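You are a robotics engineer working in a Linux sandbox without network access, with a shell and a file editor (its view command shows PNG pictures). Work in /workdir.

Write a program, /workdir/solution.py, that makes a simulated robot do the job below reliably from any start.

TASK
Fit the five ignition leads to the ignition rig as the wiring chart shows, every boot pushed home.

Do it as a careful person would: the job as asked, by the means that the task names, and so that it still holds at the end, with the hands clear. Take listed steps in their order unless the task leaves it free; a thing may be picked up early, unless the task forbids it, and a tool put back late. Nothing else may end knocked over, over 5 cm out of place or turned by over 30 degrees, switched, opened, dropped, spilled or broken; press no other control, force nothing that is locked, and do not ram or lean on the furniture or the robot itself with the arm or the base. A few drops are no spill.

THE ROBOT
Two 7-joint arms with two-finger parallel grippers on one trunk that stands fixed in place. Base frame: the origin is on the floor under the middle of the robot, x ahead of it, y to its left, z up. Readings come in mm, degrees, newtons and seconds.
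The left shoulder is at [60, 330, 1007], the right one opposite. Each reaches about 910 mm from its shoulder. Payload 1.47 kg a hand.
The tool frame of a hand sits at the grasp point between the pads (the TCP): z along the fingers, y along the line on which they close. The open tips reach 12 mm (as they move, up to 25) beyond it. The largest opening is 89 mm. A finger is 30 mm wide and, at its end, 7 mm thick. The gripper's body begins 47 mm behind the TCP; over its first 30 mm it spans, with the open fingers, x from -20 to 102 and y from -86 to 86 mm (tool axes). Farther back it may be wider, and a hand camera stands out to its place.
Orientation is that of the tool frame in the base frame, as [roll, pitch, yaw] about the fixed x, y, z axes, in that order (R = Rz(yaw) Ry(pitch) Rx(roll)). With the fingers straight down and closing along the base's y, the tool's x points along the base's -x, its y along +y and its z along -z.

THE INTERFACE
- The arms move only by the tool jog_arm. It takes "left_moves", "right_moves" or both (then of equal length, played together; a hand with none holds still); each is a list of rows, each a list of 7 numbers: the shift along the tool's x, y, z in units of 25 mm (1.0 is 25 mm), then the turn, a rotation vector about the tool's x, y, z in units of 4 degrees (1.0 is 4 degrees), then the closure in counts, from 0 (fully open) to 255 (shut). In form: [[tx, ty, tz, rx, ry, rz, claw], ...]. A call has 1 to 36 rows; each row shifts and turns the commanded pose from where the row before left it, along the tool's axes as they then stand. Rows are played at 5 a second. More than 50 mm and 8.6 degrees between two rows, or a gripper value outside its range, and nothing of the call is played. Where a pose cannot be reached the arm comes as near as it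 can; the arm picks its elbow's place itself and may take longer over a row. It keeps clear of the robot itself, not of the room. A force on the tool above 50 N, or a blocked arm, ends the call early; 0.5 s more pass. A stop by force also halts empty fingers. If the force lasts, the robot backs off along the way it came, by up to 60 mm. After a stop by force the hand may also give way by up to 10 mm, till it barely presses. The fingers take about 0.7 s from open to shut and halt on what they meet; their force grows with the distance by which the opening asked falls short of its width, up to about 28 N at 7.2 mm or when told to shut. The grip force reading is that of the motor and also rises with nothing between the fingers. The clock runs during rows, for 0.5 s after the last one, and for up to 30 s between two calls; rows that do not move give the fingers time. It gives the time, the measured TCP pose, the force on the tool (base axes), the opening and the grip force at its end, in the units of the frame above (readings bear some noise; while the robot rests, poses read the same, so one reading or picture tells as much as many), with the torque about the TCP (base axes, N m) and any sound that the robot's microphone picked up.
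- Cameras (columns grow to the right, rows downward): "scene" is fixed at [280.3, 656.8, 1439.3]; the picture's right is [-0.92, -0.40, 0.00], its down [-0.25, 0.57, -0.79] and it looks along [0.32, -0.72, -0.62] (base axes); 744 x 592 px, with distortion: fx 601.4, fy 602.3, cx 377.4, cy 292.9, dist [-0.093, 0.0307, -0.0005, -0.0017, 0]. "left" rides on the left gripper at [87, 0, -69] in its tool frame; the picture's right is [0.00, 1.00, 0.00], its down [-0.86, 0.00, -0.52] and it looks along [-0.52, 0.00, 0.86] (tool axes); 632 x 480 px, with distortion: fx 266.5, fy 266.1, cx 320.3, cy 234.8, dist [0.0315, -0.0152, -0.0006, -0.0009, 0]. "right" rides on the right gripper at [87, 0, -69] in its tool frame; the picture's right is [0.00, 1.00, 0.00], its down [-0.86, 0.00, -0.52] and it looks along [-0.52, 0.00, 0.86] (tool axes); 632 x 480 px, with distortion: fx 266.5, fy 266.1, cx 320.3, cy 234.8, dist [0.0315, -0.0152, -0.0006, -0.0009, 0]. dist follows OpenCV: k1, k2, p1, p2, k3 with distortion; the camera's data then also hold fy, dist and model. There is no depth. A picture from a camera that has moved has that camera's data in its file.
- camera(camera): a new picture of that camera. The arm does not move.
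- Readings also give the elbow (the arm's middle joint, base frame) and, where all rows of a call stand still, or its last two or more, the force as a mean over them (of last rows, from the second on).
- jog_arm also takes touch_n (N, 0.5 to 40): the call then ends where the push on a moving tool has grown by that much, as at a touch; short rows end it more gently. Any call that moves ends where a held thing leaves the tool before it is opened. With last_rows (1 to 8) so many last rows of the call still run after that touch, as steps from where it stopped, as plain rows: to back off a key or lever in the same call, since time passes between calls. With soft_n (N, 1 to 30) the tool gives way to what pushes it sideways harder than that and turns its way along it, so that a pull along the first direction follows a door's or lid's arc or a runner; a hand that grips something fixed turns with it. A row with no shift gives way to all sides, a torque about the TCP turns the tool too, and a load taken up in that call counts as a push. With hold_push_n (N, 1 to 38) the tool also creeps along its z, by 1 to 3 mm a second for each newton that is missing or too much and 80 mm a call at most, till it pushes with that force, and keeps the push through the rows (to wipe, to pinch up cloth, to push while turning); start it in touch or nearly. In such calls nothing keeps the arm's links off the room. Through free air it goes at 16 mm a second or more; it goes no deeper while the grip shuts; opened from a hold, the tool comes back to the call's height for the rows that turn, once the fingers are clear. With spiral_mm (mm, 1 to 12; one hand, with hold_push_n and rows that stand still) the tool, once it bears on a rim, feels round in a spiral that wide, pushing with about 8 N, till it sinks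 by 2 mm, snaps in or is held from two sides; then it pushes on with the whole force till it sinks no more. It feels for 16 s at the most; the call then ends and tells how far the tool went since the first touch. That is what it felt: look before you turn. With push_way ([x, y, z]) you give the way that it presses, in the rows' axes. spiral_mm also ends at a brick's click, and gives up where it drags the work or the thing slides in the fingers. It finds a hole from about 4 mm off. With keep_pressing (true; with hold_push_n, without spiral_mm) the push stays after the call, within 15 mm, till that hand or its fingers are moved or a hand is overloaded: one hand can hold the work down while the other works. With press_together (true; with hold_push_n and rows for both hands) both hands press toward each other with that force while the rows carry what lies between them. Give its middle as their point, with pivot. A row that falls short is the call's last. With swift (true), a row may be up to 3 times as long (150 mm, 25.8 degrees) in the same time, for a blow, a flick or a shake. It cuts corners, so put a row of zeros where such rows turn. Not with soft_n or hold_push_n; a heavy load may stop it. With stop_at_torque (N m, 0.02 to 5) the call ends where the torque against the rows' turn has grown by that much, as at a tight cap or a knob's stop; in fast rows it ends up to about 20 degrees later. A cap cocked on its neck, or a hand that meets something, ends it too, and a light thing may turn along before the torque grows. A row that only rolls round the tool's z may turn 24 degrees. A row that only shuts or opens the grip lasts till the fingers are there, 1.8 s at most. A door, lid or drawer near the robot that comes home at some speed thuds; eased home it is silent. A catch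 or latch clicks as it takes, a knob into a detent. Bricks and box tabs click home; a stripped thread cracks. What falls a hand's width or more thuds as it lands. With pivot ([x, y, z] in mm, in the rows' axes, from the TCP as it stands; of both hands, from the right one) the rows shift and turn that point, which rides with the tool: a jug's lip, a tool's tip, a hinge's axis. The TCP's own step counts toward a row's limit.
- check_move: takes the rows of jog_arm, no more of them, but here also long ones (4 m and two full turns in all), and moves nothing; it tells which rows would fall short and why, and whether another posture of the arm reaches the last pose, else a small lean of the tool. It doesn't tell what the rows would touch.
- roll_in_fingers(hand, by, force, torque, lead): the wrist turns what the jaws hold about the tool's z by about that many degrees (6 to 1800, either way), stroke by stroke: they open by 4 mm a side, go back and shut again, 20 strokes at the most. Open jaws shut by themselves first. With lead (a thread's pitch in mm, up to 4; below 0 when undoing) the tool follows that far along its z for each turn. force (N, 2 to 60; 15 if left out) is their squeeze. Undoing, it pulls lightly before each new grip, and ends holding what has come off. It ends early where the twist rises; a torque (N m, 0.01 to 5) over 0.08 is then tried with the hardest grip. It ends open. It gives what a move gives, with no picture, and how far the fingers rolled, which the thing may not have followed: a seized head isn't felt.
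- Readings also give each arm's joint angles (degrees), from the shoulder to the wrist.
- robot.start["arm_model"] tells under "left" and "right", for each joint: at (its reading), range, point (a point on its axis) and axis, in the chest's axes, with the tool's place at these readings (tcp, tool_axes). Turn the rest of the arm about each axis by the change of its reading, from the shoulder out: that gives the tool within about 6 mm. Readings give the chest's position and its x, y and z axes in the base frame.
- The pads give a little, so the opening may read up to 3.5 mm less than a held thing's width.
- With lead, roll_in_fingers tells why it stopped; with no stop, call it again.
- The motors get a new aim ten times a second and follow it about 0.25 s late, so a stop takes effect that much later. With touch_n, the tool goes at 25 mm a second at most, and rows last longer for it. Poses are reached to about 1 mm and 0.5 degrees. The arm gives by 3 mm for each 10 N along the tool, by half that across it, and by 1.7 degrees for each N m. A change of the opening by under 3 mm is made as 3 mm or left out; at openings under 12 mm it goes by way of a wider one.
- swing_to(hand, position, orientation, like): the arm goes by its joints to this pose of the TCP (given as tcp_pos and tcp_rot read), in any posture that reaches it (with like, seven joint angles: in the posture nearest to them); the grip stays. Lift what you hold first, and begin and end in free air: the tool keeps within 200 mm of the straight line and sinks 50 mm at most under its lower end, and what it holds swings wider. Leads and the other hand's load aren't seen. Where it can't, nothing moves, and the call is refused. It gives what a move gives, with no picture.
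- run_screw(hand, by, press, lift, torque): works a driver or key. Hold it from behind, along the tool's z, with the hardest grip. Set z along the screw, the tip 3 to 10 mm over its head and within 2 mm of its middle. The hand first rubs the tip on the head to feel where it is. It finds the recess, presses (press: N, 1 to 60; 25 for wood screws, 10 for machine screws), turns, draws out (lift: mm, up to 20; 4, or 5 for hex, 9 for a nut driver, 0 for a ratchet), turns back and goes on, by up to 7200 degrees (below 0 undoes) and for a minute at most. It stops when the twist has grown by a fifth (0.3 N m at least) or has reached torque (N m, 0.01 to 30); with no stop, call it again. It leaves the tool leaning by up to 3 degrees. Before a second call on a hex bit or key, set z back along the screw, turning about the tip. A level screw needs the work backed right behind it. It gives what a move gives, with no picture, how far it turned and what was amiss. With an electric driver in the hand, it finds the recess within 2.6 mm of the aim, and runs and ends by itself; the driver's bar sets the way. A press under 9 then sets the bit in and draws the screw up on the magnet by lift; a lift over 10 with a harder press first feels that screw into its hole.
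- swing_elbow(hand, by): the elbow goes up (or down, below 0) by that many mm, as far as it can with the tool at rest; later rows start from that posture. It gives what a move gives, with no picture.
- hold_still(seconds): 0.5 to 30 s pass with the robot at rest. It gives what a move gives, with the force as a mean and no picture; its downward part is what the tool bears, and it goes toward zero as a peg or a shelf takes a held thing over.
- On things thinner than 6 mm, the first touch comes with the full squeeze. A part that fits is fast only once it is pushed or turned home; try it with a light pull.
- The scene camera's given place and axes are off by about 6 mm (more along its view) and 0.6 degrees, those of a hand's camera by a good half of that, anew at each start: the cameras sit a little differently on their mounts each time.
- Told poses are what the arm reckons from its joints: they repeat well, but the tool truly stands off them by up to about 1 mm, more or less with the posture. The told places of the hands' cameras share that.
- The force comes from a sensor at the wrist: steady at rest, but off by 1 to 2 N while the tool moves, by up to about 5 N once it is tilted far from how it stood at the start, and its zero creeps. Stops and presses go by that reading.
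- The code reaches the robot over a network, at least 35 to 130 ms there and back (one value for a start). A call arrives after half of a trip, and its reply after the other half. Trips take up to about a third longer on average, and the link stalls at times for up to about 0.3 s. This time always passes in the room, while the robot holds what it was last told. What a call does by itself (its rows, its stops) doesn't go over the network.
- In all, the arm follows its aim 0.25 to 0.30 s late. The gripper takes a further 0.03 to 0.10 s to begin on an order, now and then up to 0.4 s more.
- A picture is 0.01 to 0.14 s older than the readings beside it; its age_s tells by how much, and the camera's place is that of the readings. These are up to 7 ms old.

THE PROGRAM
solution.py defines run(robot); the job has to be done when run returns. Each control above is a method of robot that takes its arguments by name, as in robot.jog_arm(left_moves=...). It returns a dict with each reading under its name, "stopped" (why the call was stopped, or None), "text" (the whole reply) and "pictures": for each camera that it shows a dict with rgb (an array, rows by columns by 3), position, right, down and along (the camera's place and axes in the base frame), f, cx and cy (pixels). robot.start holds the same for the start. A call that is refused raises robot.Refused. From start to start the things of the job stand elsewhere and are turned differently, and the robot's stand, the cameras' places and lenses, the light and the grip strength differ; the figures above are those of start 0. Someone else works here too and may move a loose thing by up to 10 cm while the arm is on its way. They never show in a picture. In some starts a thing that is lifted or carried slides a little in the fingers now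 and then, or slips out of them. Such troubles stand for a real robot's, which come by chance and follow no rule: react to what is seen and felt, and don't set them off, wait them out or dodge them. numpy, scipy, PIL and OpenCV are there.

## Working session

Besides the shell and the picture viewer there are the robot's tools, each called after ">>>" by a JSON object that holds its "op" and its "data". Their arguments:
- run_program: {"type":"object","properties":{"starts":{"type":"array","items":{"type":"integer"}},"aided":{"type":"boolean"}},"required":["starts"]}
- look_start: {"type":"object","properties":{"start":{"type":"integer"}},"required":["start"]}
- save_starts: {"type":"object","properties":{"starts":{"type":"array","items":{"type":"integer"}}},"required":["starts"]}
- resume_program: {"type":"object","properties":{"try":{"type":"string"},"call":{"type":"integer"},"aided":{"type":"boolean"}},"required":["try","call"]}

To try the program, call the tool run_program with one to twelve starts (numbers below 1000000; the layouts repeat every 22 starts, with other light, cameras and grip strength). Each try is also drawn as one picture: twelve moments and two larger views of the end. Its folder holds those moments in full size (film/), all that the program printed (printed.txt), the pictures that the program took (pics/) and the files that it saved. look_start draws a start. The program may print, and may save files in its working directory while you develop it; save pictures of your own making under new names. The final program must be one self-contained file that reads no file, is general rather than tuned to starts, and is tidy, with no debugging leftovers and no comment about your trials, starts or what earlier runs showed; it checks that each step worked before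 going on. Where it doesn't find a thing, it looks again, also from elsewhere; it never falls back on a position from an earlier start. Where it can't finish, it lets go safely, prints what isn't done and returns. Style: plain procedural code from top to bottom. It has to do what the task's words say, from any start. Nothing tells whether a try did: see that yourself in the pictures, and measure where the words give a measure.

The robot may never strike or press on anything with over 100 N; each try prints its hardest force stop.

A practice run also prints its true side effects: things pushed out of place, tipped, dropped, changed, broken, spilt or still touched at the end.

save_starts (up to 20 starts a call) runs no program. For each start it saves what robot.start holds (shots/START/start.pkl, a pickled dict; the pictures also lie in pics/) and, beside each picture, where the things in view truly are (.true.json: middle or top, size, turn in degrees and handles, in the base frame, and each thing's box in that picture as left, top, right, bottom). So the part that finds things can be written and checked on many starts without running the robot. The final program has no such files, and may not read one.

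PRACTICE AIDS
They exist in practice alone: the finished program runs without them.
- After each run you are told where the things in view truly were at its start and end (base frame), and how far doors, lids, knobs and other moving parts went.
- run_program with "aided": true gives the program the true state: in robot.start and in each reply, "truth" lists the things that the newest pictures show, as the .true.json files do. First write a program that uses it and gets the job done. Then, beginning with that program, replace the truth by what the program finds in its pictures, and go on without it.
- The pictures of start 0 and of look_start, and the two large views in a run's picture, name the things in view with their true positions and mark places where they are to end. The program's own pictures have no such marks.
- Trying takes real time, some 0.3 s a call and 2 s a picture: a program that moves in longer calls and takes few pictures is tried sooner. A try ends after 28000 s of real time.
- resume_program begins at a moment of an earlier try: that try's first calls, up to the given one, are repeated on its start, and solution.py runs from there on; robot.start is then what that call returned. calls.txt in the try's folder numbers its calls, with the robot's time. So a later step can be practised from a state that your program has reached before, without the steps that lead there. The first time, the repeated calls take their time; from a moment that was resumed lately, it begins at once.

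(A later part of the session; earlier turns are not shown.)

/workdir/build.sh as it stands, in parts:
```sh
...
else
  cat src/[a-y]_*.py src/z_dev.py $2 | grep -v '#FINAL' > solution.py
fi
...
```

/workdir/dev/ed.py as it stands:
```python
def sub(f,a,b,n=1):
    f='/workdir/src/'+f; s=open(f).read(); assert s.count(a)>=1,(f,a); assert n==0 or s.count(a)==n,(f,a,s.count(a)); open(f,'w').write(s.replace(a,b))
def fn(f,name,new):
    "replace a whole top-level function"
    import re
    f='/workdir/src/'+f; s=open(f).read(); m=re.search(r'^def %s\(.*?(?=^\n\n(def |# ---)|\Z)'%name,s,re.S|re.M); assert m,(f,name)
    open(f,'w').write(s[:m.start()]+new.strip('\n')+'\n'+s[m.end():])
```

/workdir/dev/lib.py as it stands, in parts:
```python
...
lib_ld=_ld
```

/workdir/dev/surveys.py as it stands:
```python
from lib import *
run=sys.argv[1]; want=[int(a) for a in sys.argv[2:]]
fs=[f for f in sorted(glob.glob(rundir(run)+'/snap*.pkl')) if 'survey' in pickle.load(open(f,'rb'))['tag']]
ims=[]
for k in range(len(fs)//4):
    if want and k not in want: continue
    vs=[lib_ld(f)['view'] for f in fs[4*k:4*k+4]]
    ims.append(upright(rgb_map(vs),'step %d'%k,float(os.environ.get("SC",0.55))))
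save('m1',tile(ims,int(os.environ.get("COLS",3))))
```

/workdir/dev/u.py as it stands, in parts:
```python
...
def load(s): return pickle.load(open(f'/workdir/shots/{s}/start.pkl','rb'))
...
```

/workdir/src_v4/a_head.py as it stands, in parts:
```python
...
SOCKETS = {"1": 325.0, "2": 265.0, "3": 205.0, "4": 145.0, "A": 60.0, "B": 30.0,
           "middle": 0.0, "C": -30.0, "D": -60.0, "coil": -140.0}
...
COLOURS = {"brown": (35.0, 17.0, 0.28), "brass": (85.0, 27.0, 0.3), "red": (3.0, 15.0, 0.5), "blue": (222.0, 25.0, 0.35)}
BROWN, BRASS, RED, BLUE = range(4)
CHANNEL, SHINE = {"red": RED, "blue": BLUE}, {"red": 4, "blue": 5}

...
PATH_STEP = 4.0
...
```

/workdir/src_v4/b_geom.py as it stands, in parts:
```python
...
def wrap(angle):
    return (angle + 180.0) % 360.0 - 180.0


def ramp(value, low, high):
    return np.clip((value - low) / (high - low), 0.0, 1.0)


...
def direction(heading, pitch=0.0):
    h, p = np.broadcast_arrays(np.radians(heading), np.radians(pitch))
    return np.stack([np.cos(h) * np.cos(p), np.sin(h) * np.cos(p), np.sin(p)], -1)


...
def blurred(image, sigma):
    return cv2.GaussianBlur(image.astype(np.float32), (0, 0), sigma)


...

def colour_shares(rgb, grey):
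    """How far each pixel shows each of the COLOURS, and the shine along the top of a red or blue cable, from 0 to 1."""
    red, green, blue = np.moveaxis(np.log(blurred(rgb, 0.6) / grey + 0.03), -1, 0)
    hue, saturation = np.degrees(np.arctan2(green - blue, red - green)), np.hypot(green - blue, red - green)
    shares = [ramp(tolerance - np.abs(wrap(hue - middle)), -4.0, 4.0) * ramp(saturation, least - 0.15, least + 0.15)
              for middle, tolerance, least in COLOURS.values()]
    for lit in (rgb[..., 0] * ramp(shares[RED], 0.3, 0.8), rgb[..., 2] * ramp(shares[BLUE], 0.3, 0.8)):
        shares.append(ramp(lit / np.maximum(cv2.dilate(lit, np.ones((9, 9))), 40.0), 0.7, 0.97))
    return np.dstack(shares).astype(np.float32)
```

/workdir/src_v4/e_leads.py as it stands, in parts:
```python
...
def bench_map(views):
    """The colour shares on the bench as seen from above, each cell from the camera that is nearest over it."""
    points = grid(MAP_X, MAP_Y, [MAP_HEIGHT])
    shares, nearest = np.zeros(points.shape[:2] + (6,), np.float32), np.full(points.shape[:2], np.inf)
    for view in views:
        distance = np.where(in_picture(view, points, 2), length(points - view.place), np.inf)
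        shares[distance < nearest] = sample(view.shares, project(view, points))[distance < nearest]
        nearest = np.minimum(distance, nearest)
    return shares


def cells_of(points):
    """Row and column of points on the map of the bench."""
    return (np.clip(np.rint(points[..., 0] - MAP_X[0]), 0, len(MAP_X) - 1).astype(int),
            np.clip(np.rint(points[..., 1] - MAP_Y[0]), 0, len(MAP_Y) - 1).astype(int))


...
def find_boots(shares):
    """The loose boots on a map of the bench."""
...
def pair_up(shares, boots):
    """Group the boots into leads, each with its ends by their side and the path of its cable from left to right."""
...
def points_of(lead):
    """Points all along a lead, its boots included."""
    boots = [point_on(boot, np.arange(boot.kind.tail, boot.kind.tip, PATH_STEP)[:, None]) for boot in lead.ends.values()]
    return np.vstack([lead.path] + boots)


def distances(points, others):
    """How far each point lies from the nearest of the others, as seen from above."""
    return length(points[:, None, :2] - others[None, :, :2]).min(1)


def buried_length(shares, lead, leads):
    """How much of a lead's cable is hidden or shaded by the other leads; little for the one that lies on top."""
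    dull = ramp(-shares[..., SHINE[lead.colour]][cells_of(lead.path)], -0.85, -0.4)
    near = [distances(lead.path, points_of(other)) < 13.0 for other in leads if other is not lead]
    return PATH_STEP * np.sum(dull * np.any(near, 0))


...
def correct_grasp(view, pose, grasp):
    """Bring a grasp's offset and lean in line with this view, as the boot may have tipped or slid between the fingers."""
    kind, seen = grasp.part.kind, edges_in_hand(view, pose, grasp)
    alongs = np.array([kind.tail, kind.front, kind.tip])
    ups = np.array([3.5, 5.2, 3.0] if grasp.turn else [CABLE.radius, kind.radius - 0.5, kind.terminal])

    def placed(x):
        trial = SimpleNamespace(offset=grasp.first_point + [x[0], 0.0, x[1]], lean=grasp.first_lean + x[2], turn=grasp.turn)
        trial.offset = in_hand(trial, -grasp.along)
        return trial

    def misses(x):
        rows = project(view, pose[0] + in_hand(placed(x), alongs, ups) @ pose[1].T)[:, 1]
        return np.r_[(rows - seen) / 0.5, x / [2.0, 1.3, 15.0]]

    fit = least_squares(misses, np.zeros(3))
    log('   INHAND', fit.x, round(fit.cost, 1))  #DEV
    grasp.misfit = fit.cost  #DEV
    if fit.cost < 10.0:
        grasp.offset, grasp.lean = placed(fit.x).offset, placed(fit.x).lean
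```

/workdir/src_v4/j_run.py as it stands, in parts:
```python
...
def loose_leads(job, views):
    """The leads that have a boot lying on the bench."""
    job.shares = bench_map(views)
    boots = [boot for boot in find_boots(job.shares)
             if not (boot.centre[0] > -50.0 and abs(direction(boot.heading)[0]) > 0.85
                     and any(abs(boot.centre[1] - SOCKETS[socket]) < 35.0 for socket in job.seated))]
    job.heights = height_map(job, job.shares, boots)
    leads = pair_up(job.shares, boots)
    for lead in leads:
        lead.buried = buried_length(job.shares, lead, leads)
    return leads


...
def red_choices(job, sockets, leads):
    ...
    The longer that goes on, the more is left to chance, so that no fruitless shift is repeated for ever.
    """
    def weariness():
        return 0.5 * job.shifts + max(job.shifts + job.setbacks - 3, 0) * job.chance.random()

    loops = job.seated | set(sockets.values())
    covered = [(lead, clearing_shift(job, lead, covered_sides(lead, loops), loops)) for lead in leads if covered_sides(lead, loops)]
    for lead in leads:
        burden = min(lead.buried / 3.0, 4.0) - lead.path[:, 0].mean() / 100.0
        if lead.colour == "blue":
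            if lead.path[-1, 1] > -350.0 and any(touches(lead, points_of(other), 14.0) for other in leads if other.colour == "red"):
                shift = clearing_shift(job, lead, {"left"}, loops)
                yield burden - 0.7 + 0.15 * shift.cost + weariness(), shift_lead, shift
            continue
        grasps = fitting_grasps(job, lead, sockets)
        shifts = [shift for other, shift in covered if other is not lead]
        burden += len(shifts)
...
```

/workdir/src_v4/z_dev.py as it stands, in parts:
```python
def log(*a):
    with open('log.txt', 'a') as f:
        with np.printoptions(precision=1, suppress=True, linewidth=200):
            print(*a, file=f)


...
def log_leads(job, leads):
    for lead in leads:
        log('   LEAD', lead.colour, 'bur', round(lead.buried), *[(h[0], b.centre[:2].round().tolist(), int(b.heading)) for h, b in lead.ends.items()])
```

```bash
cd /workdir/dev && cat > t48.py <<'E'
from lib import *
import lib
def shine_of(rgb,share,ch,variant):
    rgb=rgb.astype(np.float32)
    if variant==0: lit=rgb[...,ch]*ramp(share,0.3,0.8)
    elif variant==1: lit=(rgb[...,ch]+rgb[...,1])*ramp(cv2.erode(share,np.ones((3,3))),0.5,0.9)
    elif variant==2: lit=(rgb[...,ch]+rgb[...,1])*ramp(blurred(share,0.8),0.75,0.95)
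    else: return (shine_of(rgb,share,ch,0)+shine_of(rgb,share,ch,2))/2
    return ramp(lit/np.maximum(cv2.dilate(lit,np.ones((9,9))),40),0.7,0.97)
items=[]
for b in ('016','018','019'):
    items+=[(r['run'],r['k'],r['files'],r['seated']) for r in pickle.load(open('surv_%s.pkl'%b,'rb')) if len(r['seated'])<7]
part=int(sys.argv[1])
for run,k,fs,seated in items[part::2]:
    vs=[lib_ld(f)['view'] for f in fs]; out=[]; boots=None
    for var in (0,2,3):
        for v in vs:
            v.shares[...,4]=shine_of(v.rgb,v.shares[...,RED].copy(),0,var); v.shares[...,5]=shine_of(v.rgb,v.shares[...,BLUE].copy(),2,var)
        sh=bench_map(vs)
        if boots is None:
            boots=[boot for boot in find_boots(sh) if not (boot.centre[0] > -50.0 and abs(direction(boot.heading)[0]) > 0.85 and any(abs(boot.centre[1] - SOCKETS[socket]) < 35.0 for socket in seated))]
        leads=pair_up(sh,boots)
        out.append((sorted(tuple([id(b) for b in l.ends.values()]) for l in leads),[round(l.cost) for l in leads if len(l.ends)==2]))
    print(run[-3:],k,len(boots),['same' if o[0]==out[0][0] else 'DIFF' for o in out[1:]],*[o[1] for o in out],flush=True)
E
(timeout 560 python t48.py 0 > o0.txt &  timeout 560 python t48.py 1 > o1.txt; wait); cat o0.txt o1.txt | sort | head -120
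```

```text
t66 0 10 ['same', 'same'] [3, 4, 9, 4, 5] [5, 5, 19, 7, 11] [4, 5, 14, 6, 8]
t66 1 10 ['same', 'same'] [4, 4, 6, 6, 2] [6, 6, 7, 15, 4] [5, 5, 6, 11, 3]
t66 2 10 ['same', 'same'] [3, 4, 5, 8, 1] [5, 5, 7, 19, 4] [5, 4, 5, 13, 2]
t66 3 8 ['same', 'same'] [3, 4, 5, 2] [6, 5, 8, 4] [5, 5, 7, 2]
t66 4 6 ['same', 'same'] [3, 7, 2] [7, 11, 4] [5, 10, 3]
t66 5 4 ['same', 'same'] [3, 2] [6, 3] [5, 2]
t67 0 10 ['same', 'same'] [7, 7, 3, 7, 3] [9, 8, 4, 11, 6] [8, 8, 4, 10, 5]
t67 1 10 ['same', 'same'] [3, 4, 4, 5, 3] [5, 6, 7, 8, 4] [4, 5, 5, 6, 3]
t67 2 8 ['same', 'same'] [6, 3, 5, 3] [8, 5, 8, 4] [7, 4, 7, 4]
t67 3 8 ['same', 'same'] [5, 3, 5, 2] [7, 5, 8, 3] [7, 4, 6, 2]
t67 4 6 ['same', 'same'] [3, 7, 3] [6, 9, 4] [5, 8, 4]
t67 5 6 ['same', 'same'] [3, 6, 2] [5, 9, 3] [4, 8, 2]
t67 6 4 ['same', 'same'] [3, 3] [5, 3] [4, 3]
t68 0 10 ['same', 'same'] [3, 5, 6, 5, 9] [4, 9, 8, 6, 11] [3, 7, 7, 6, 10]
t68 1 10 ['same', 'same'] [4, 5, 5, 6, 4] [5, 7, 7, 8, 6] [5, 6, 6, 8, 5]
t68 2 10 ['same', 'same'] [4, 4, 5, 7, 4] [6, 7, 7, 8, 7] [4, 6, 7, 7, 5]
t68 3 9 ['same', 'same'] [3, 4, 4, 4] [5, 5, 6, 8] [4, 5, 5, 6]
t68 4 8 ['same', 'same'] [3, 6, 5, 7] [6, 7, 7, 9] [4, 6, 7, 8]
t68 5 6 ['same', 'same'] [6, 6, 8] [10, 8, 11] [8, 7, 10]
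t68 6 4 ['same', 'same'] [8, 11] [10, 13] [9, 12]
t69 0 10 ['same', 'same'] [5, 5, 4, 5, 4] [10, 8, 7, 8, 8] [8, 7, 6, 6, 7]
t69 1 8 ['DIFF', 'DIFF'] [4, 3, 4, 5] [5, 5, 7, 9] [5, 4, 5, 7]
t69 2 6 ['same', 'same'] [6, 3, 6] [9, 5, 10] [7, 4, 8]
t69 3 6 ['same', 'same'] [3, 5, 6] [5, 7, 10] [5, 6, 9]
t69 4 4 ['same', 'same'] [4, 8] [5, 12] [4, 10]
t69 5 4 ['same', 'same'] [4, 8] [6, 11] [4, 10]
t70 0 10 ['same', 'same'] [4, 3, 5, 5, 7] [7, 6, 9, 9, 12] [6, 4, 7, 7, 10]
t70 1 8 ['same', 'same'] [3, 5, 4, 9] [5, 9, 8, 13] [4, 7, 6, 11]
t70 2 8 ['same', 'same'] [3, 7, 6, 6] [6, 10, 9, 11] [4, 9, 8, 9]
t70 3 6 ['same', 'same'] [3, 6, 8] [5, 10, 11] [4, 7, 9]
t70 4 4 ['same', 'same'] [3, 8] [6, 12] [4, 10]
t71 0 10 ['same', 'same'] [5, 9, 4, 4, 9] [8, 13, 5, 5, 11] [6, 11, 5, 4, 11]
t71 1 9 ['same', 'same'] [6, 3, 6, 5] [8, 5, 9, 6] [8, 4, 8, 5]
t71 2 7 ['same', 'same'] [7, 7, 6] [10, 10, 6] [8, 9, 6]
t71 3 5 ['same', 'same'] [8, 6] [9, 8] [9, 7]
t71 4 6 ['same', 'same'] [7, 6, 2] [9, 8, 3] [9, 7, 2]
t71 5 6 ['same', 'same'] [6, 7, 3] [8, 9, 3] [7, 9, 3]
t71 6 4 ['same', 'same'] [8, 2] [10, 3] [9, 2]
t72 0 10 ['same', 'same'] [5, 11, 8, 5, 3] [7, 13, 10, 8, 6] [6, 12, 10, 7, 5]
t72 1 10 ['same', 'same'] [6, 11, 6, 7, 4] [7, 14, 8, 9, 7] [6, 12, 7, 8, 6]
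t72 2 9 ['same', 'same'] [8, 10, 5, 6] [11, 12, 7, 9] [9, 11, 6, 7]
t72 3 8 ['same', 'same'] [9, 11, 6] [11, 13, 8] [10, 11, 7]
t72 4 8 ['same', 'same'] [8, 10, 6, 7] [11, 12, 7, 10] [10, 11, 6, 8]
t72 5 8 ['same', 'same'] [8, 5, 5, 7] [10, 7, 7, 10] [9, 6, 6, 9]
t72 6 6 ['same', 'same'] [6, 5, 8] [7, 7, 11] [7, 6, 9]
t72 7 4 ['same', 'same'] [6, 9] [7, 12] [6, 11]
t73 0 10 ['same', 'same'] [6, 8, 6, 8, 4] [8, 10, 9, 12, 6] [7, 8, 7, 10, 5]
t73 1 8 ['same', 'same'] [6, 8, 7, 9] [9, 12, 9, 11] [7, 10, 8, 10]
t73 2 6 ['same', 'same'] [5, 8, 8] [7, 11, 10] [6, 10, 9]
t73 3 6 ['same', 'same'] [4, 9, 5] [7, 12, 6] [6, 10, 5]
t73 4 6 ['same', 'same'] [4, 8, 5] [6, 12, 6] [5, 10, 5]
t73 5 4 ['same', 'same'] [5, 4] [7, 5] [6, 5]
t74 0 10 ['same', 'same'] [4, 4, 4, 6, 2] [5, 6, 7, 9, 5] [5, 6, 6, 8, 4]
t74 1 10 ['same', 'same'] [4, 4, 4, 6, 2] [5, 7, 7, 9, 3] [5, 5, 6, 8, 2]
t74 2 8 ['same', 'same'] [3, 4, 6, 2] [5, 6, 9, 3] [4, 5, 8, 3]
t74 3 6 ['same', 'same'] [3, 5, 2] [5, 9, 3] [4, 7, 2]
t74 4 4 ['same', 'same'] [4, 2] [6, 3] [5, 3]
t75 0 10 ['same', 'same'] [9, 6, 6, 6, 9] [12, 8, 10, 10, 11] [11, 7, 8, 8, 10]
t75 1 8 ['same', 'same'] [7, 5, 9, 6] [10, 8, 12, 8] [8, 7, 11, 7]
t75 2 6 ['same', 'same'] [9, 11, 9] [13, 14, 11] [11, 13, 10]
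t75 3 6 ['same', 'same'] [10, 11, 4] [13, 15, 4] [12, 13, 4]
t75 4 4 ['same', 'same'] [11, 3] [15, 4] [14, 4]
t76 0 10 ['same', 'same'] [4, 8, 10, 8, 5] [7, 11, 14, 12, 8] [5, 9, 12, 10, 6]
t76 1 10 ['same', 'same'] [3, 9, 9, 7, 4] [6, 12, 12, 10, 6] [4, 11, 10, 9, 5]
t76 11 6 ['same', 'same'] [14, 9, 4] [19, 13, 4] [16, 11, 4]
t76 12 6 ['same', 'same'] [13, 8, 3] [17, 12, 4] [15, 10, 3]
t76 13 4 ['same', 'same'] [13, 2] [17, 4] [15, 3]
t76 14 4 ['same', 'same'] [8, 4] [11, 5] [10, 4]
t76 2 9 ['same', 'same'] [13, 12, 10, 4] [16, 15, 13, 5] [14, 13, 11, 4]
t76 3 9 ['DIFF', 'same'] [11, 11, 9, 4] [12, 15, 15, 5] [13, 12, 10, 5]
t76 6 8 ['same', 'same'] [9, 11, 8, 4] [12, 15, 11, 5] [11, 12, 9, 4]
t76 7 6 ['same', 'same'] [14, 8, 4] [17, 11, 4] [15, 9, 4]
t77 0 10 ['same', 'same'] [4, 6, 6, 6, 3] [7, 10, 9, 9, 7] [5, 8, 7, 7, 5]
t77 2 6 ['same', 'same'] [8, 9, 8] [11, 12, 11] [10, 10, 9]
```

```bash
cd /workdir/dev && python - <<'E'
from ed import *
sub('a_head.py','''CHANNEL, SHINE = {"red": RED, "blue": BLUE}, {"red": 4, "blue": 5}''','''CHANNEL, SHINE, GLOSS = {"red": RED, "blue": BLUE}, {"red": 4, "blue": 6}, {"red": 5, "blue": 7}''')
fn('b_geom.py','colour_shares','''
def colour_shares(rgb, grey):
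    """How far each pixel shows each of the COLOURS, and the shine and whitish gloss along the top of a cable, from 0 to 1."""
    red, green, blue = np.moveaxis(np.log(blurred(rgb, 0.6) / grey + 0.03), -1, 0)
    hue, saturation = np.degrees(np.arctan2(green - blue, red - green)), np.hypot(green - blue, red - green)
    shares = [ramp(tolerance - np.abs(wrap(hue - middle)), -4.0, 4.0) * ramp(saturation, least - 0.15, least + 0.15)
              for middle, tolerance, least in COLOURS.values()]
    for own, cable in ((1.0 * rgb[..., 0], shares[RED]), (1.0 * rgb[..., 2], shares[BLUE])):
        for lit in (own * ramp(cable, 0.3, 0.8), (own + rgb[..., 1]) * ramp(blurred(cable, 0.8), 0.75, 0.95)):
            shares.append(ramp(lit / np.maximum(cv2.dilate(lit, np.ones((9, 9))), 40.0), 0.7, 0.97))
    return np.dstack(shares).astype(np.float32)
''')
sub('e_leads.py','points.shape[:2] + (6,)','points.shape[:2] + (8,)')
fn('e_leads.py','buried_length','''
def shaded_length(shares, lead, other):
    """How much of a lead's cable is hidden or dull next to another lead."""
    light = blurred(shares[..., SHINE[lead.colour]] + shares[..., GLOSS[lead.colour]], 1.0)[cells_of(lead.path)]
    dull = ramp(1.0 - light / max(np.percentile(light, 60), 0.1), 0.1, 0.3)
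    return PATH_STEP * np.sum(dull * (distances(lead.path, points_of(other)) < 13.0))


def leads_above(shares, lead, leads):
    """About how many of the leads lie across this one: of two that cross, the lower is the more shaded."""
    return sum(ramp(shaded_length(shares, lead, other) - shaded_length(shares, other, lead), 1.0, 12.0) for other in leads)
''')
sub('j_run.py','lead.buried = buried_length(job.shares, lead, leads)','lead.buried = leads_above(job.shares, lead, leads)')
sub('j_run.py','burden = min(lead.buried / 3.0, 4.0) -','burden = 3.5 * min(lead.buried, 1.3) -')
sub('z_dev.py',"round(lead.buried)","round(lead.buried, 1)")
sub('e_leads.py','if fit.cost < 10.0:','if fit.cost < 40.0:')
E
cat > t49.py <<'E'
from lib import *
import lib
items=[]
for b in ('016','018','019'):
    items+=[(r['run'],r['k'],r['files'],r['seated'],r['rig']) for r in pickle.load(open('surv_%s.pkl'%b,'rb')) if len(r['seated'])<5]
part=int(sys.argv[1])
def old(shares, lead, leads):
    dull = ramp(-shares[..., SHINE[lead.colour]][cells_of(lead.path)], -0.85, -0.4)
    near = [distances(lead.path, points_of(other)) < 13.0 for other in leads if other is not lead]
    return min(PATH_STEP * np.sum(dull * np.any(near, 0))/3,4)
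for run,k,fs,seated,rig in items[part::2]:
    vs=[lib_ld(f)['view'] for f in fs]
    job=SimpleNamespace(rig=rig,seated=seated)
    leads=loose_leads(job,vs)
    print(run[-3:],k,*['| %s %.1f %.1f'%(l.colour[0],old(job.shares,l,leads),3.5*min(l.buried,1.3)) for l in leads],flush=True)
E
(timeout 560 python t49.py 0 > o0.txt &  timeout 560 python t49.py 1 > o1.txt; wait); cat o0.txt o1.txt | sort | head -120
```

```text
105 0 | r 1.7 0.0 | r 0.0 0.0 | r 4.0 4.5 | r 0.0 0.0 | b 0.0 0.0
105 1 | r 4.0 0.0 | r 2.5 0.0 | r 4.0 4.5 | r 3.1 3.5 | b 0.0 0.0
105 2 | r 3.6 0.0 | r 2.2 0.0 | r 4.0 3.5 | r 4.0 3.5 | b 0.0 0.0
105 3 | r 0.0 0.0 | r 4.0 0.0 | r 3.7 3.5 | b 0.0 0.0
105 4 | r 4.0 0.0 | r 4.0 3.5 | b 0.0 0.0
t66 0 | r 0.0 0.0 | r 0.0 0.0 | r 4.0 1.7 | r 0.0 0.0 | b 0.4 0.0
t66 1 | r 0.0 0.0 | r 0.0 0.0 | r 0.0 0.0 | r 0.0 0.0 | b 0.0 0.0
t66 2 | r 0.0 0.0 | r 0.0 0.0 | r 0.0 0.0 | r 0.0 0.0 | b 0.0 0.0
t66 3 | r 0.0 0.0 | r 0.1 1.3 | r 1.7 1.3 | b 0.0 0.0
t66 4 | r 0.0 0.0 | r 0.0 0.0 | b 0.0 0.0
t67 0 | r 4.0 2.9 | r 4.0 3.5 | r 0.0 0.0 | r 4.0 3.5 | b 0.9 0.0
t67 1 | r 0.0 0.0 | r 0.0 0.0 | r 0.0 0.0 | r 0.0 0.0 | b 0.0 0.0
t67 2 | r 0.3 0.0 | r 0.0 1.4 | r 1.2 2.6 | b 0.0 0.0
t67 3 | r 0.2 0.0 | r 0.0 0.1 | r 2.4 3.5 | b 0.0 0.0
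t67 4 | r 0.0 0.0 | r 0.0 0.0 | b 0.0 0.0
t67 5 | r 0.0 0.0 | r 0.0 0.0 | b 0.0 0.0
t68 0 | r 0.0 0.0 | r 0.2 0.0 | r 4.0 3.5 | r 0.0 0.0 | b 4.0 4.5
t68 1 | r 0.0 0.0 | r 1.2 2.0 | r 0.5 0.9 | r 4.0 3.5 | b 0.0 0.0
t68 2 | r 0.0 0.0 | r 2.1 3.5 | r 0.0 0.0 | r 4.0 3.5 | b 1.6 0.2
t68 3 | r 0.9 3.5 | r 0.2 3.4 | r 4.0 4.5 | r 0.0 0.0 | b 4.0 3.5
t68 4 | r 0.0 0.9 | r 2.0 0.0 | r 4.0 2.1 | b 0.0 0.0
t68 5 | r 3.5 0.0 | r 4.0 2.7 | b 0.0 0.0
t69 0 | r 0.0 0.0 | r 0.0 0.0 | r 0.0 0.0 | r 0.0 0.0 | b 0.0 0.0
t69 1 | r 3.3 0.0 | r 0.0 0.0 | r 2.7 0.1 | b 0.0 0.0
t69 2 | r 0.0 0.0 | r 0.0 0.0 | b 0.0 0.0
t69 3 | r 0.0 0.0 | r 0.0 0.0 | b 0.0 0.0
t70 0 | r 0.0 0.0 | r 0.0 0.0 | r 2.7 3.5 | r 0.7 0.0 | b 4.0 3.5
t70 1 | r 0.0 0.0 | r 3.7 3.5 | r 0.8 0.0 | b 4.0 3.5
t70 2 | r 0.0 0.0 | r 4.0 0.6 | r 2.2 0.0 | b 0.0 0.0
t70 3 | r 0.0 0.0 | r 0.0 0.0 | b 0.0 0.0
t71 0 | r 1.6 2.4 | r 4.0 3.5 | r 1.3 0.0 | r 0.0 0.0 | b 4.0 4.5
t71 1 | r 4.0 3.5 | r 0.0 0.0 | r 4.0 0.0 | r 3.4 1.0 | b 0.5 3.4
t71 2 | r 4.0 3.5 | r 4.0 3.5 | r 1.2 0.0 | b 0.7 4.1
t71 3 | r 4.0 3.5 | r 4.0 0.0 | b 4.0 4.5
t71 4 | r 4.0 3.5 | r 4.0 0.0 | b 0.0 0.0
t71 5 | r 4.0 3.5 | r 4.0 0.0 | b 0.0 0.0
t72 0 | r 0.0 0.0 | r 4.0 4.5 | r 4.0 3.5 | r 0.2 0.0 | b 0.0 0.0
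t72 1 | r 0.6 0.0 | r 4.0 4.5 | r 0.6 0.0 | r 4.0 3.5 | b 0.0 0.0
t72 2 | r 4.0 4.5 | r 4.0 4.5 | r 1.8 3.3 | r 0.0 0.0 | b 4.0 3.5
t72 3 | r 4.0 4.5 | r 4.0 4.5 | r 2.8 2.2 | r 4.0 3.5 | b 4.0 0.0
t72 4 | r 4.0 3.5 | r 4.0 4.5 | r 1.6 0.0 | b 0.0 0.0
t72 5 | r 4.0 3.5 | r 2.4 1.9 | r 4.0 0.0 | b 0.0 0.0
t72 6 | r 4.0 3.5 | r 0.1 0.0 | b 0.0 0.0
t73 0 | r 0.0 0.0 | r 0.0 0.0 | r 0.0 0.0 | r 0.0 0.0 | b 0.0 0.0
t73 1 | r 0.0 0.0 | r 0.6 0.0 | r 0.0 0.0 | b 4.0 3.5
t73 2 | r 0.0 0.0 | r 0.5 3.5 | b 0.0 0.0
t73 3 | r 0.0 0.0 | r 0.0 0.0 | b 0.0 0.0
t73 4 | r 0.0 0.0 | r 0.0 0.0 | b 0.0 0.0
t74 0 | r 3.5 0.0 | r 0.0 0.0 | r 0.0 0.0 | r 4.0 3.5 | b 0.0 0.0
t74 1 | r 4.0 0.0 | r 0.0 0.0 | r 0.0 0.0 | r 4.0 3.5 | b 0.0 0.0
t74 2 | r 1.9 0.0 | r 0.3 0.4 | r 4.0 3.5 | b 0.0 0.0
t74 3 | r 0.6 0.0 | r 4.0 3.5 | b 0.0 0.0
t75 0 | r 0.0 0.0 | r 0.0 0.0 | r 0.0 0.0 | r 0.1 0.0 | b 4.0 3.5
t75 1 | r 4.0 0.7 | r 0.0 0.0 | r 4.0 1.8 | b 0.0 0.0
t75 2 | r 3.0 0.0 | r 4.0 3.5 | b 0.0 0.0
t75 3 | r 4.0 0.0 | r 4.0 0.0 | b 0.0 0.0
t76 0 | r 0.0 0.0 | r 3.4 3.5 | r 4.0 3.5 | r 4.0 3.5 | b 0.7 0.0
t76 1 | r 0.0 0.0 | r 4.0 3.5 | r 4.0 4.5 | r 4.0 3.5 | b 0.2 0.0
t76 11 | r 4.0 4.5 | r 0.0 0.0 | b 1.3 0.0
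t76 12 | r 4.0 4.5 | r 0.0 0.0 | b 1.3 0.0
t76 2 | r 4.0 4.5 | r 4.0 4.5 | r 4.0 4.5 | r 0.5 0.0 | b 0.2 0.0
t76 3 | r 4.0 4.5 | r 4.0 4.5 | r 4.0 4.5 | r 0.0 0.0 | b 0.0 0.0
t76 6 | r 4.0 3.5 | r 4.0 4.5 | r 4.0 3.5 | b 0.3 0.0
t76 7 | r 4.0 4.5 | r 0.0 0.0 | b 1.3 0.0
t77 0 | r 0.0 0.0 | r 1.8 3.5 | r 0.0 0.0 | r 0.0 0.0 | b 0.0 0.0
t77 1 | r 0.0 0.0 | r 4.0 3.5 | r 0.8 0.0 | b 0.0 0.0
t77 2 | r 4.0 0.9 | r 4.0 0.0 | b 0.0 0.0
t79 0 | r 0.0 0.0 | r 4.0 2.2 | r 0.0 0.0 | r 0.0 0.0 | b 4.0 3.5
t79 1 | r 4.0 3.5 | r 0.0 0.0 | r 0.0 0.0 | b 0.0 0.0
t79 2 | r 4.0 3.5 | r 0.2 0.0 | r 0.1 0.1 | b 0.0 0.0
t79 3 | r 4.0 3.5 | r 0.0 0.0 | b 0.0 0.0
t79 4 | r 4.0 3.5 | r 0.0 0.0 | b 0.0 0.0
t80 0 | r 0.0 0.0 | r 0.3 0.0 | r 4.0 4.5 | r 0.0 0.0 | b 4.0 3.5
t80 1 | r 3.3 0.0 | r 4.0 4.5 | r 0.0 0.0 | r 4.0 3.5 | b 0.0 0.0
t80 2 | r 4.0 4.5 | r 4.0 3.5 | r 0.7 0.0 | b 0.0 0.0
t80 3 | r 2.4 3.5 | r 4.0 3.5 | r 4.0 0.0 | b 0.0 0.0
t80 4 | r 4.0 3.4 | r 4.0 0.0 | b 0.0 0.0
t80 5 | r 0.6 0.0 | r 4.0 3.5 | b 0.0 0.0
t81 0 | r 0.0 0.0 | r 1.0 3.5 | r 4.0 3.5 | r 4.0 2.7 | b 0.0 0.0
t81 1 | r 0.0 0.0 | r 4.0 1.5 | r 4.0 0.0 | b 0.0 0.0
t81 2 | r 4.0 0.3 | r 4.0 0.0 | b 0.0 0.0
t82 0 | r 0.0 0.0 | r 0.2 0.0 | r 0.0 0.0 | r 0.0 0.1 | b 0.0 0.0
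t82 1 | r 2.8 3.5 | r 0.2 0.0 | r 4.0 4.5 | b 4.0 4.5
t82 10 | r 0.0 0.8 | r 0.0 0.0 | b 0.0 0.0
t82 11 | r 0.0 0.0 | r 0.0 1.6 | b 0.0 0.0
t82 12 | r 0.0 0.0 | r 0.0 0.0 | b 0.0 0.0
t82 2 | r 4.0 0.0 | r 4.0 1.7 | r 4.0 4.5 | b 4.0 4.5
t82 3 | r 0.0 0.0 | r 0.2 0.0 | r 3.8 4.0 | b 0.0 0.8
t82 4 | r 0.0 0.0 | r 4.0 3.5 | r 0.2 0.0 | b 0.0 0.0
t82 5 | r 0.0 0.2 | r 0.0 0.0 | b 0.0 0.0
t82 8 | r 0.1 1.0 | r 0.0 0.0 | b 0.0 0.0
t82 9 | r 0.1 0.0 | r 0.0 0.0 | b 0.0 1.5
t84 0 | r 1.3 0.0 | r 2.5 3.5 | r 4.0 3.5 | r 0.2 0.0 | b 4.0 3.5
t84 1 | r 0.3 3.5 | r 4.0 3.5 | r 0.0 0.0 | r 3.6 3.5 | b 0.0 0.0
t84 10 | r 4.0 0.0 | r 4.0 0.9 | b 0.0 0.0
t84 11 | r 2.3 0.0 | r 4.0 3.5 | b 0.0 0.0
t84 12 | r 0.0 1.2 | r 1.3 1.0 | b 0.0 0.0
t84 13 | r 2.8 1.7 | r 0.0 0.0 | b 0.0 0.0
t84 14 | r 3.5 0.6 | r 3.2 0.0 | b 0.0 0.0
t84 15 | r 0.0 0.0 | b 0.0 0.0
t84 16 | b 0.0 0.0
t84 2 | r 4.0 3.5 | r 4.0 3.5 | r 0.2 0.0 | r 0.0 0.0 | b 0.2 0.0
t84 3 | r 4.0 3.5 | r 4.0 3.5 | r 0.3 0.0 | r 0.0 0.0 | b 1.3 0.0
t84 4 | r 4.0 3.5 | r 0.0 0.0 | r 4.0 3.5 | r 0.4 1.5 | b 0.3 1.0
t84 5 | r 3.1 3.5 | r 4.0 4.5 | r 4.0 4.5 | r 1.4 0.0 | b 0.3 1.0
t84 6 | r 4.0 1.6 | r 4.0 0.0 | r 2.5 0.0 | b 4.0 1.3
t84 7 | r 0.0 0.0 | r 4.0 3.5 | r 4.0 4.5 | b 0.3 0.0
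t84 8 | r 0.0 0.0 | r 3.0 0.0 | r 4.0 0.8 | b 0.0 0.0
t84 9 | r 0.0 0.0 | r 0.0 0.0 | b 0.0 0.0
```

```bash
cd /workdir && grep -E "^STEP|SETBACK|SHIFT|INSERT|MISSED|TAUT|UNPLUG|REFUSED|LEAD|FAULT|HOIST|FETCH" runs/019_start84/log.txt | cut -c1-150 | head -120
```

```text
STEP red 4 C 0 t 67.6
   LEAD red bur 4 ('l', [-240.0, 262.0], 114) ('r', [-86.0, -256.0], -78)
   LEAD red bur 8 ('l', [-192.0, 482.0], 84) ('r', [-234.0, -58.0], -96)
   LEAD red bur 12 ('l', [-172.0, 368.0], 96) ('r', [-180.0, -166.0], -84)
   LEAD red bur 1 ('l', [-118.0, 396.0], 90) ('r', [-20.0, -126.0], -66)
   LEAD blue bur 40 ('l', [-84.0, 214.0], 96) ('r', [-44.0, -120.0], -84)
   SHIFT 4.2 right blue 3.5 [-79.3 163.3 -55.7] -> [-181.9 -357.   -59.2] -109 65
STEP red 4 C 0 t 147.4
   LEAD red bur 1 ('l', [-192.0, 482.0], 84) ('r', [-234.0, -58.0], -96)
   LEAD red bur 22 ('l', [-240.0, 262.0], 114) ('r', [-86.0, -256.0], -78)
   LEAD red bur 0 ('l', [-116.0, 366.0], 102) ('r', [-46.0, -162.0], -84)
   LEAD red bur 11 ('l', [-172.0, 368.0], 96) ('r', [-180.0, -166.0], -84)
   LEAD blue bur 0 ('l', [-14.0, -142.0], 42) ('r', [-218.0, -414.0], -126)
   SHIFT 4.9 left red 9.0 [-116.   366.   -50.2] -> [-100.   430.   -59.2] 96 -10
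STEP red 4 C 0 t 201.0
   LEAD red bur 26 ('l', [-240.0, 262.0], 114) ('r', [-86.0, -256.0], -78)
   LEAD red bur 14 ('l', [-172.0, 368.0], 96) ('r', [-180.0, -168.0], -84)
   LEAD red bur 1 ('l', [-192.0, 480.0], 84) ('r', [-234.0, -58.0], -96)
   LEAD red bur 0 ('l', [-100.0, 430.0], 96)
   LEAD blue bur 1 ('l', [-48.0, -70.0], 60) ('r', [-194.0, -372.0], -120)
   SHIFT 2.8 right blue 8.0 [-194.  -372.   -51.2] -> [-210.  -450.   -59.2] -110 -11
STEP red 4 C 0 t 255.2
   LEAD red bur 16 ('l', [-240.0, 262.0], 114) ('r', [-86.0, -256.0], -78)
   LEAD red bur 14 ('l', [-172.0, 368.0], 96) ('r', [-180.0, -168.0], -84)
   LEAD red bur 1 ('l', [-192.0, 482.0], 84) ('r', [-234.0, -58.0], -96)
   LEAD red bur 0 ('l', [-96.0, 414.0], 90) ('r', [-88.0, -126.0], -96)
   LEAD blue bur 4 ('l', [-72.0, -144.0], 54) ('r', [-212.0, -452.0], -114)
   TAUT 461.8 470.0 True
SETBACK the lead slipped out of the right hand
STEP red 4 C 0 t 336.2
   LEAD red bur 21 ('l', [-240.0, 262.0], 114) ('r', [-86.0, -256.0], -78)
   LEAD red bur 0 ('l', [-132.0, 376.0], 84) ('r', [-90.0, -152.0], -90)
   LEAD red bur 13 ('l', [-172.0, 368.0], 96) ('r', [-180.0, -166.0], -84)
   LEAD red bur 1 ('l', [-192.0, 482.0], 84) ('r', [-234.0, -58.0], -96)
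   LEAD blue bur 1 ('l', [-64.0, -152.0], 48) ('r', [-214.0, -452.0], -114)
   TAUT 462.2 470.0 True
   INSERT C 0.0 0.0 [-0.3  0.3  3.1] [-4.1  0.   0.7]
   INSERT 4 0.0 0.0 [-0.7 -0.2  0.4] [-2.5  1.5 -1.1]
STEP red 4 C 1 t 457.7
   LEAD red bur 9 ('l', [-132.0, 376.0], 84) ('r', [-90.0, -152.0], -90)
   LEAD red bur 18 ('l', [-170.0, 368.0], 90) ('r', [-180.0, -168.0], -84)
   LEAD red bur 37 ('r', [-86.0, -254.0], -78)
   LEAD red bur 4 ('r', [-42.0, -94.0], -24)
   LEAD blue bur 1 ('l', [-64.0, -152.0], 48) ('r', [-214.0, -454.0], -114)
   TAUT 416.1 482.2 False
SETBACK two boots turned out not to belong to one lead
STEP red 4 C 1 t 526.8
   LEAD red bur 19 ('l', [-132.0, 376.0], 84) ('r', [-124.0, -90.0], -24)
   LEAD red bur 16 ('l', [-170.0, 368.0], 90) ('r', [-86.0, -156.0], -84)
   LEAD red bur 8 ('r', [-138.0, -234.0], -72)
   LEAD blue bur 17 ('l', [-168.0, -100.0], 84) ('r', [-204.0, -438.0], -102)
   TAUT 417.2 481.5 False
SETBACK two boots turned out not to belong to one lead
STEP red 4 C 1 t 595.2
   LEAD red bur 0 ('l', [-132.0, 376.0], 84) ('r', [-86.0, -156.0], -84)
   LEAD red bur 28 ('l', [-172.0, 368.0], 96) ('r', [-148.0, -130.0], -24)
   LEAD red bur 52 ('r', [-110.0, -232.0], -66)
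   LEAD blue bur 1 ('l', [-168.0, -106.0], 78) ('r', [-204.0, -438.0], -102)
   TAUT 416.1 483.0 False
SETBACK two boots turned out not to belong to one lead
STEP red 4 C 1 t 665.4
   LEAD red bur 0 ('l', [-132.0, 376.0], 84) ('r', [-86.0, -156.0], -84)
   LEAD red bur 9 ('l', [-172.0, 368.0], 96)
   LEAD red bur 15 ('r', [-254.0, -240.0], -84)
   LEAD blue bur 0 ('l', [-156.0, -104.0], 72) ('r', [-202.0, -438.0], -96)
   TAUT 416.3 461.4 True
   INSERT C 0.0 0.0 [ 0.3  0.2 -0.9] [ 0.2 -1.3 -2.9]
STEP red 3 B 0 t 740.8
   LEAD red bur 0 ('l', [-132.0, 376.0], 84) ('r', [-86.0, -156.0], -84)
   LEAD red bur 0 ('l', [-170.0, 368.0], 90)
   LEAD blue bur 0 ('l', [-156.0, -104.0], 72) ('r', [-202.0, -438.0], -96)
   TAUT 459.9 469.4 True
   FAULT B drop
SETBACK the lead slipped out of the right hand
STEP red 3 B 0 t 831.2
   LEAD red bur 18 ('l', [-110.0, 396.0], 66) ('r', [-52.0, -40.0], -24)
   LEAD red bur 21 ('l', [-172.0, 364.0], 78)
   LEAD blue bur 0 ('l', [-156.0, -104.0], 72) ('r', [-202.0, -438.0], -96)
   SHIFT 9.1 left red 9.0 [-110.   396.   -50.2] -> [-100.   320.   -59.2] 68 -5
STEP red 3 B 0 t 882.8
   LEAD red bur 7 ('l', [-150.0, 374.0], 66) ('r', [-58.0, -74.0], -18)
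   LEAD red bur 14 ('l', [-174.0, 366.0], 78)
   LEAD blue bur 0 ('l', [-156.0, -104.0], 72) ('r', [-202.0, -438.0], -96)
   SHIFT 3.8 right red 8.0 [-58.  -74.  -51.2] -> [-110.  -250.   -59.2] -76 52
STEP red 3 B 0 t 941.1
   LEAD red bur 0 ('l', [-178.0, 284.0], 90) ('r', [-110.0, -250.0], -72)
   LEAD red bur 4 ('l', [-174.0, 366.0], 78)
   LEAD blue bur 0 ('l', [-156.0, -106.0], 72) ('r', [-202.0, -438.0], -96)
   TAUT 460.1 470.2 True
   INSERT B 0.0 0.0 [ 0.7  0.3 -0.4] [-1.7  1.  -2.1]
   FAULT 3 drop
SETBACK the lead slipped out of the left hand
STEP red 3 B 1 t 1040.5
   LEAD red bur 9 ('l', [-190.0, 366.0], 84)
   LEAD red bur 0 ('l', [-162.0, 410.0], 72)
   LEAD blue bur 0 ('l', [-158.0, -106.0], 72) ('r', [-200.0, -438.0], -96)
   TAUT 406.7 481.5 False
SETBACK two boots turned out not to belong to one lead
STEP red 3 B 1 t 1114.2
   LEAD red bur 11 ('l', [-116.0, 412.0], 72)
   LEAD red bur 10 ('l', [-150.0, 418.0], 78)
   LEAD blue bur 0 ('l', [-162.0, -104.0], 66) ('r', [-208.0, -436.0], -102)
   TAUT 406.8 482.1 False
SETBACK two boots turned out not to belong to one lead
STEP red 3 B 1 t 1183.5
   LEAD red bur 0 ('l', [-148.0, 414.0], 72)
   LEAD blue bur 0 ('l', [-162.0, -102.0], 66) ('r', [-208.0, -436.0], -102)
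   TAUT 406.5 460.3 True
   INSERT 3 0.0 0.0 [ 0.6 -0.1  0.1] [-2.5  1.3 -0.8]
STEP red 2 D 0 t 1256.3
   LEAD blue bur 0 ('l', [-162.0, -104.0], 66) ('r', [-208.0, -436.0], -102)
SETBACK no red lead can be taken
STEP red 2 D 0 t 1271.1
   LEAD blue bur 0 ('l', [-162.0, -104.0], 66) ('r', [-208.0, -436.0], -102)
SETBACK no red lead can be taken
STEP red 2 D 0 t 1286.2
   LEAD blue bur 0 ('l', [-162.0, -104.0], 66) ('r', [-208.0, -436.0], -102)
SETBACK no red lead can be taken
STEP red 2 D 0 t 1306.1
   LEAD blue bur 0 ('l', [-162.0, -102.0], 66) ('r', [-208.0, -436.0], -102)
```

```bash
cd /workdir/dev && SC=0.6 COLS=3 python surveys.py 019_start84 4 5 6 7 8 9 10 11 12 13 14 15
```

```text
(no output)
```

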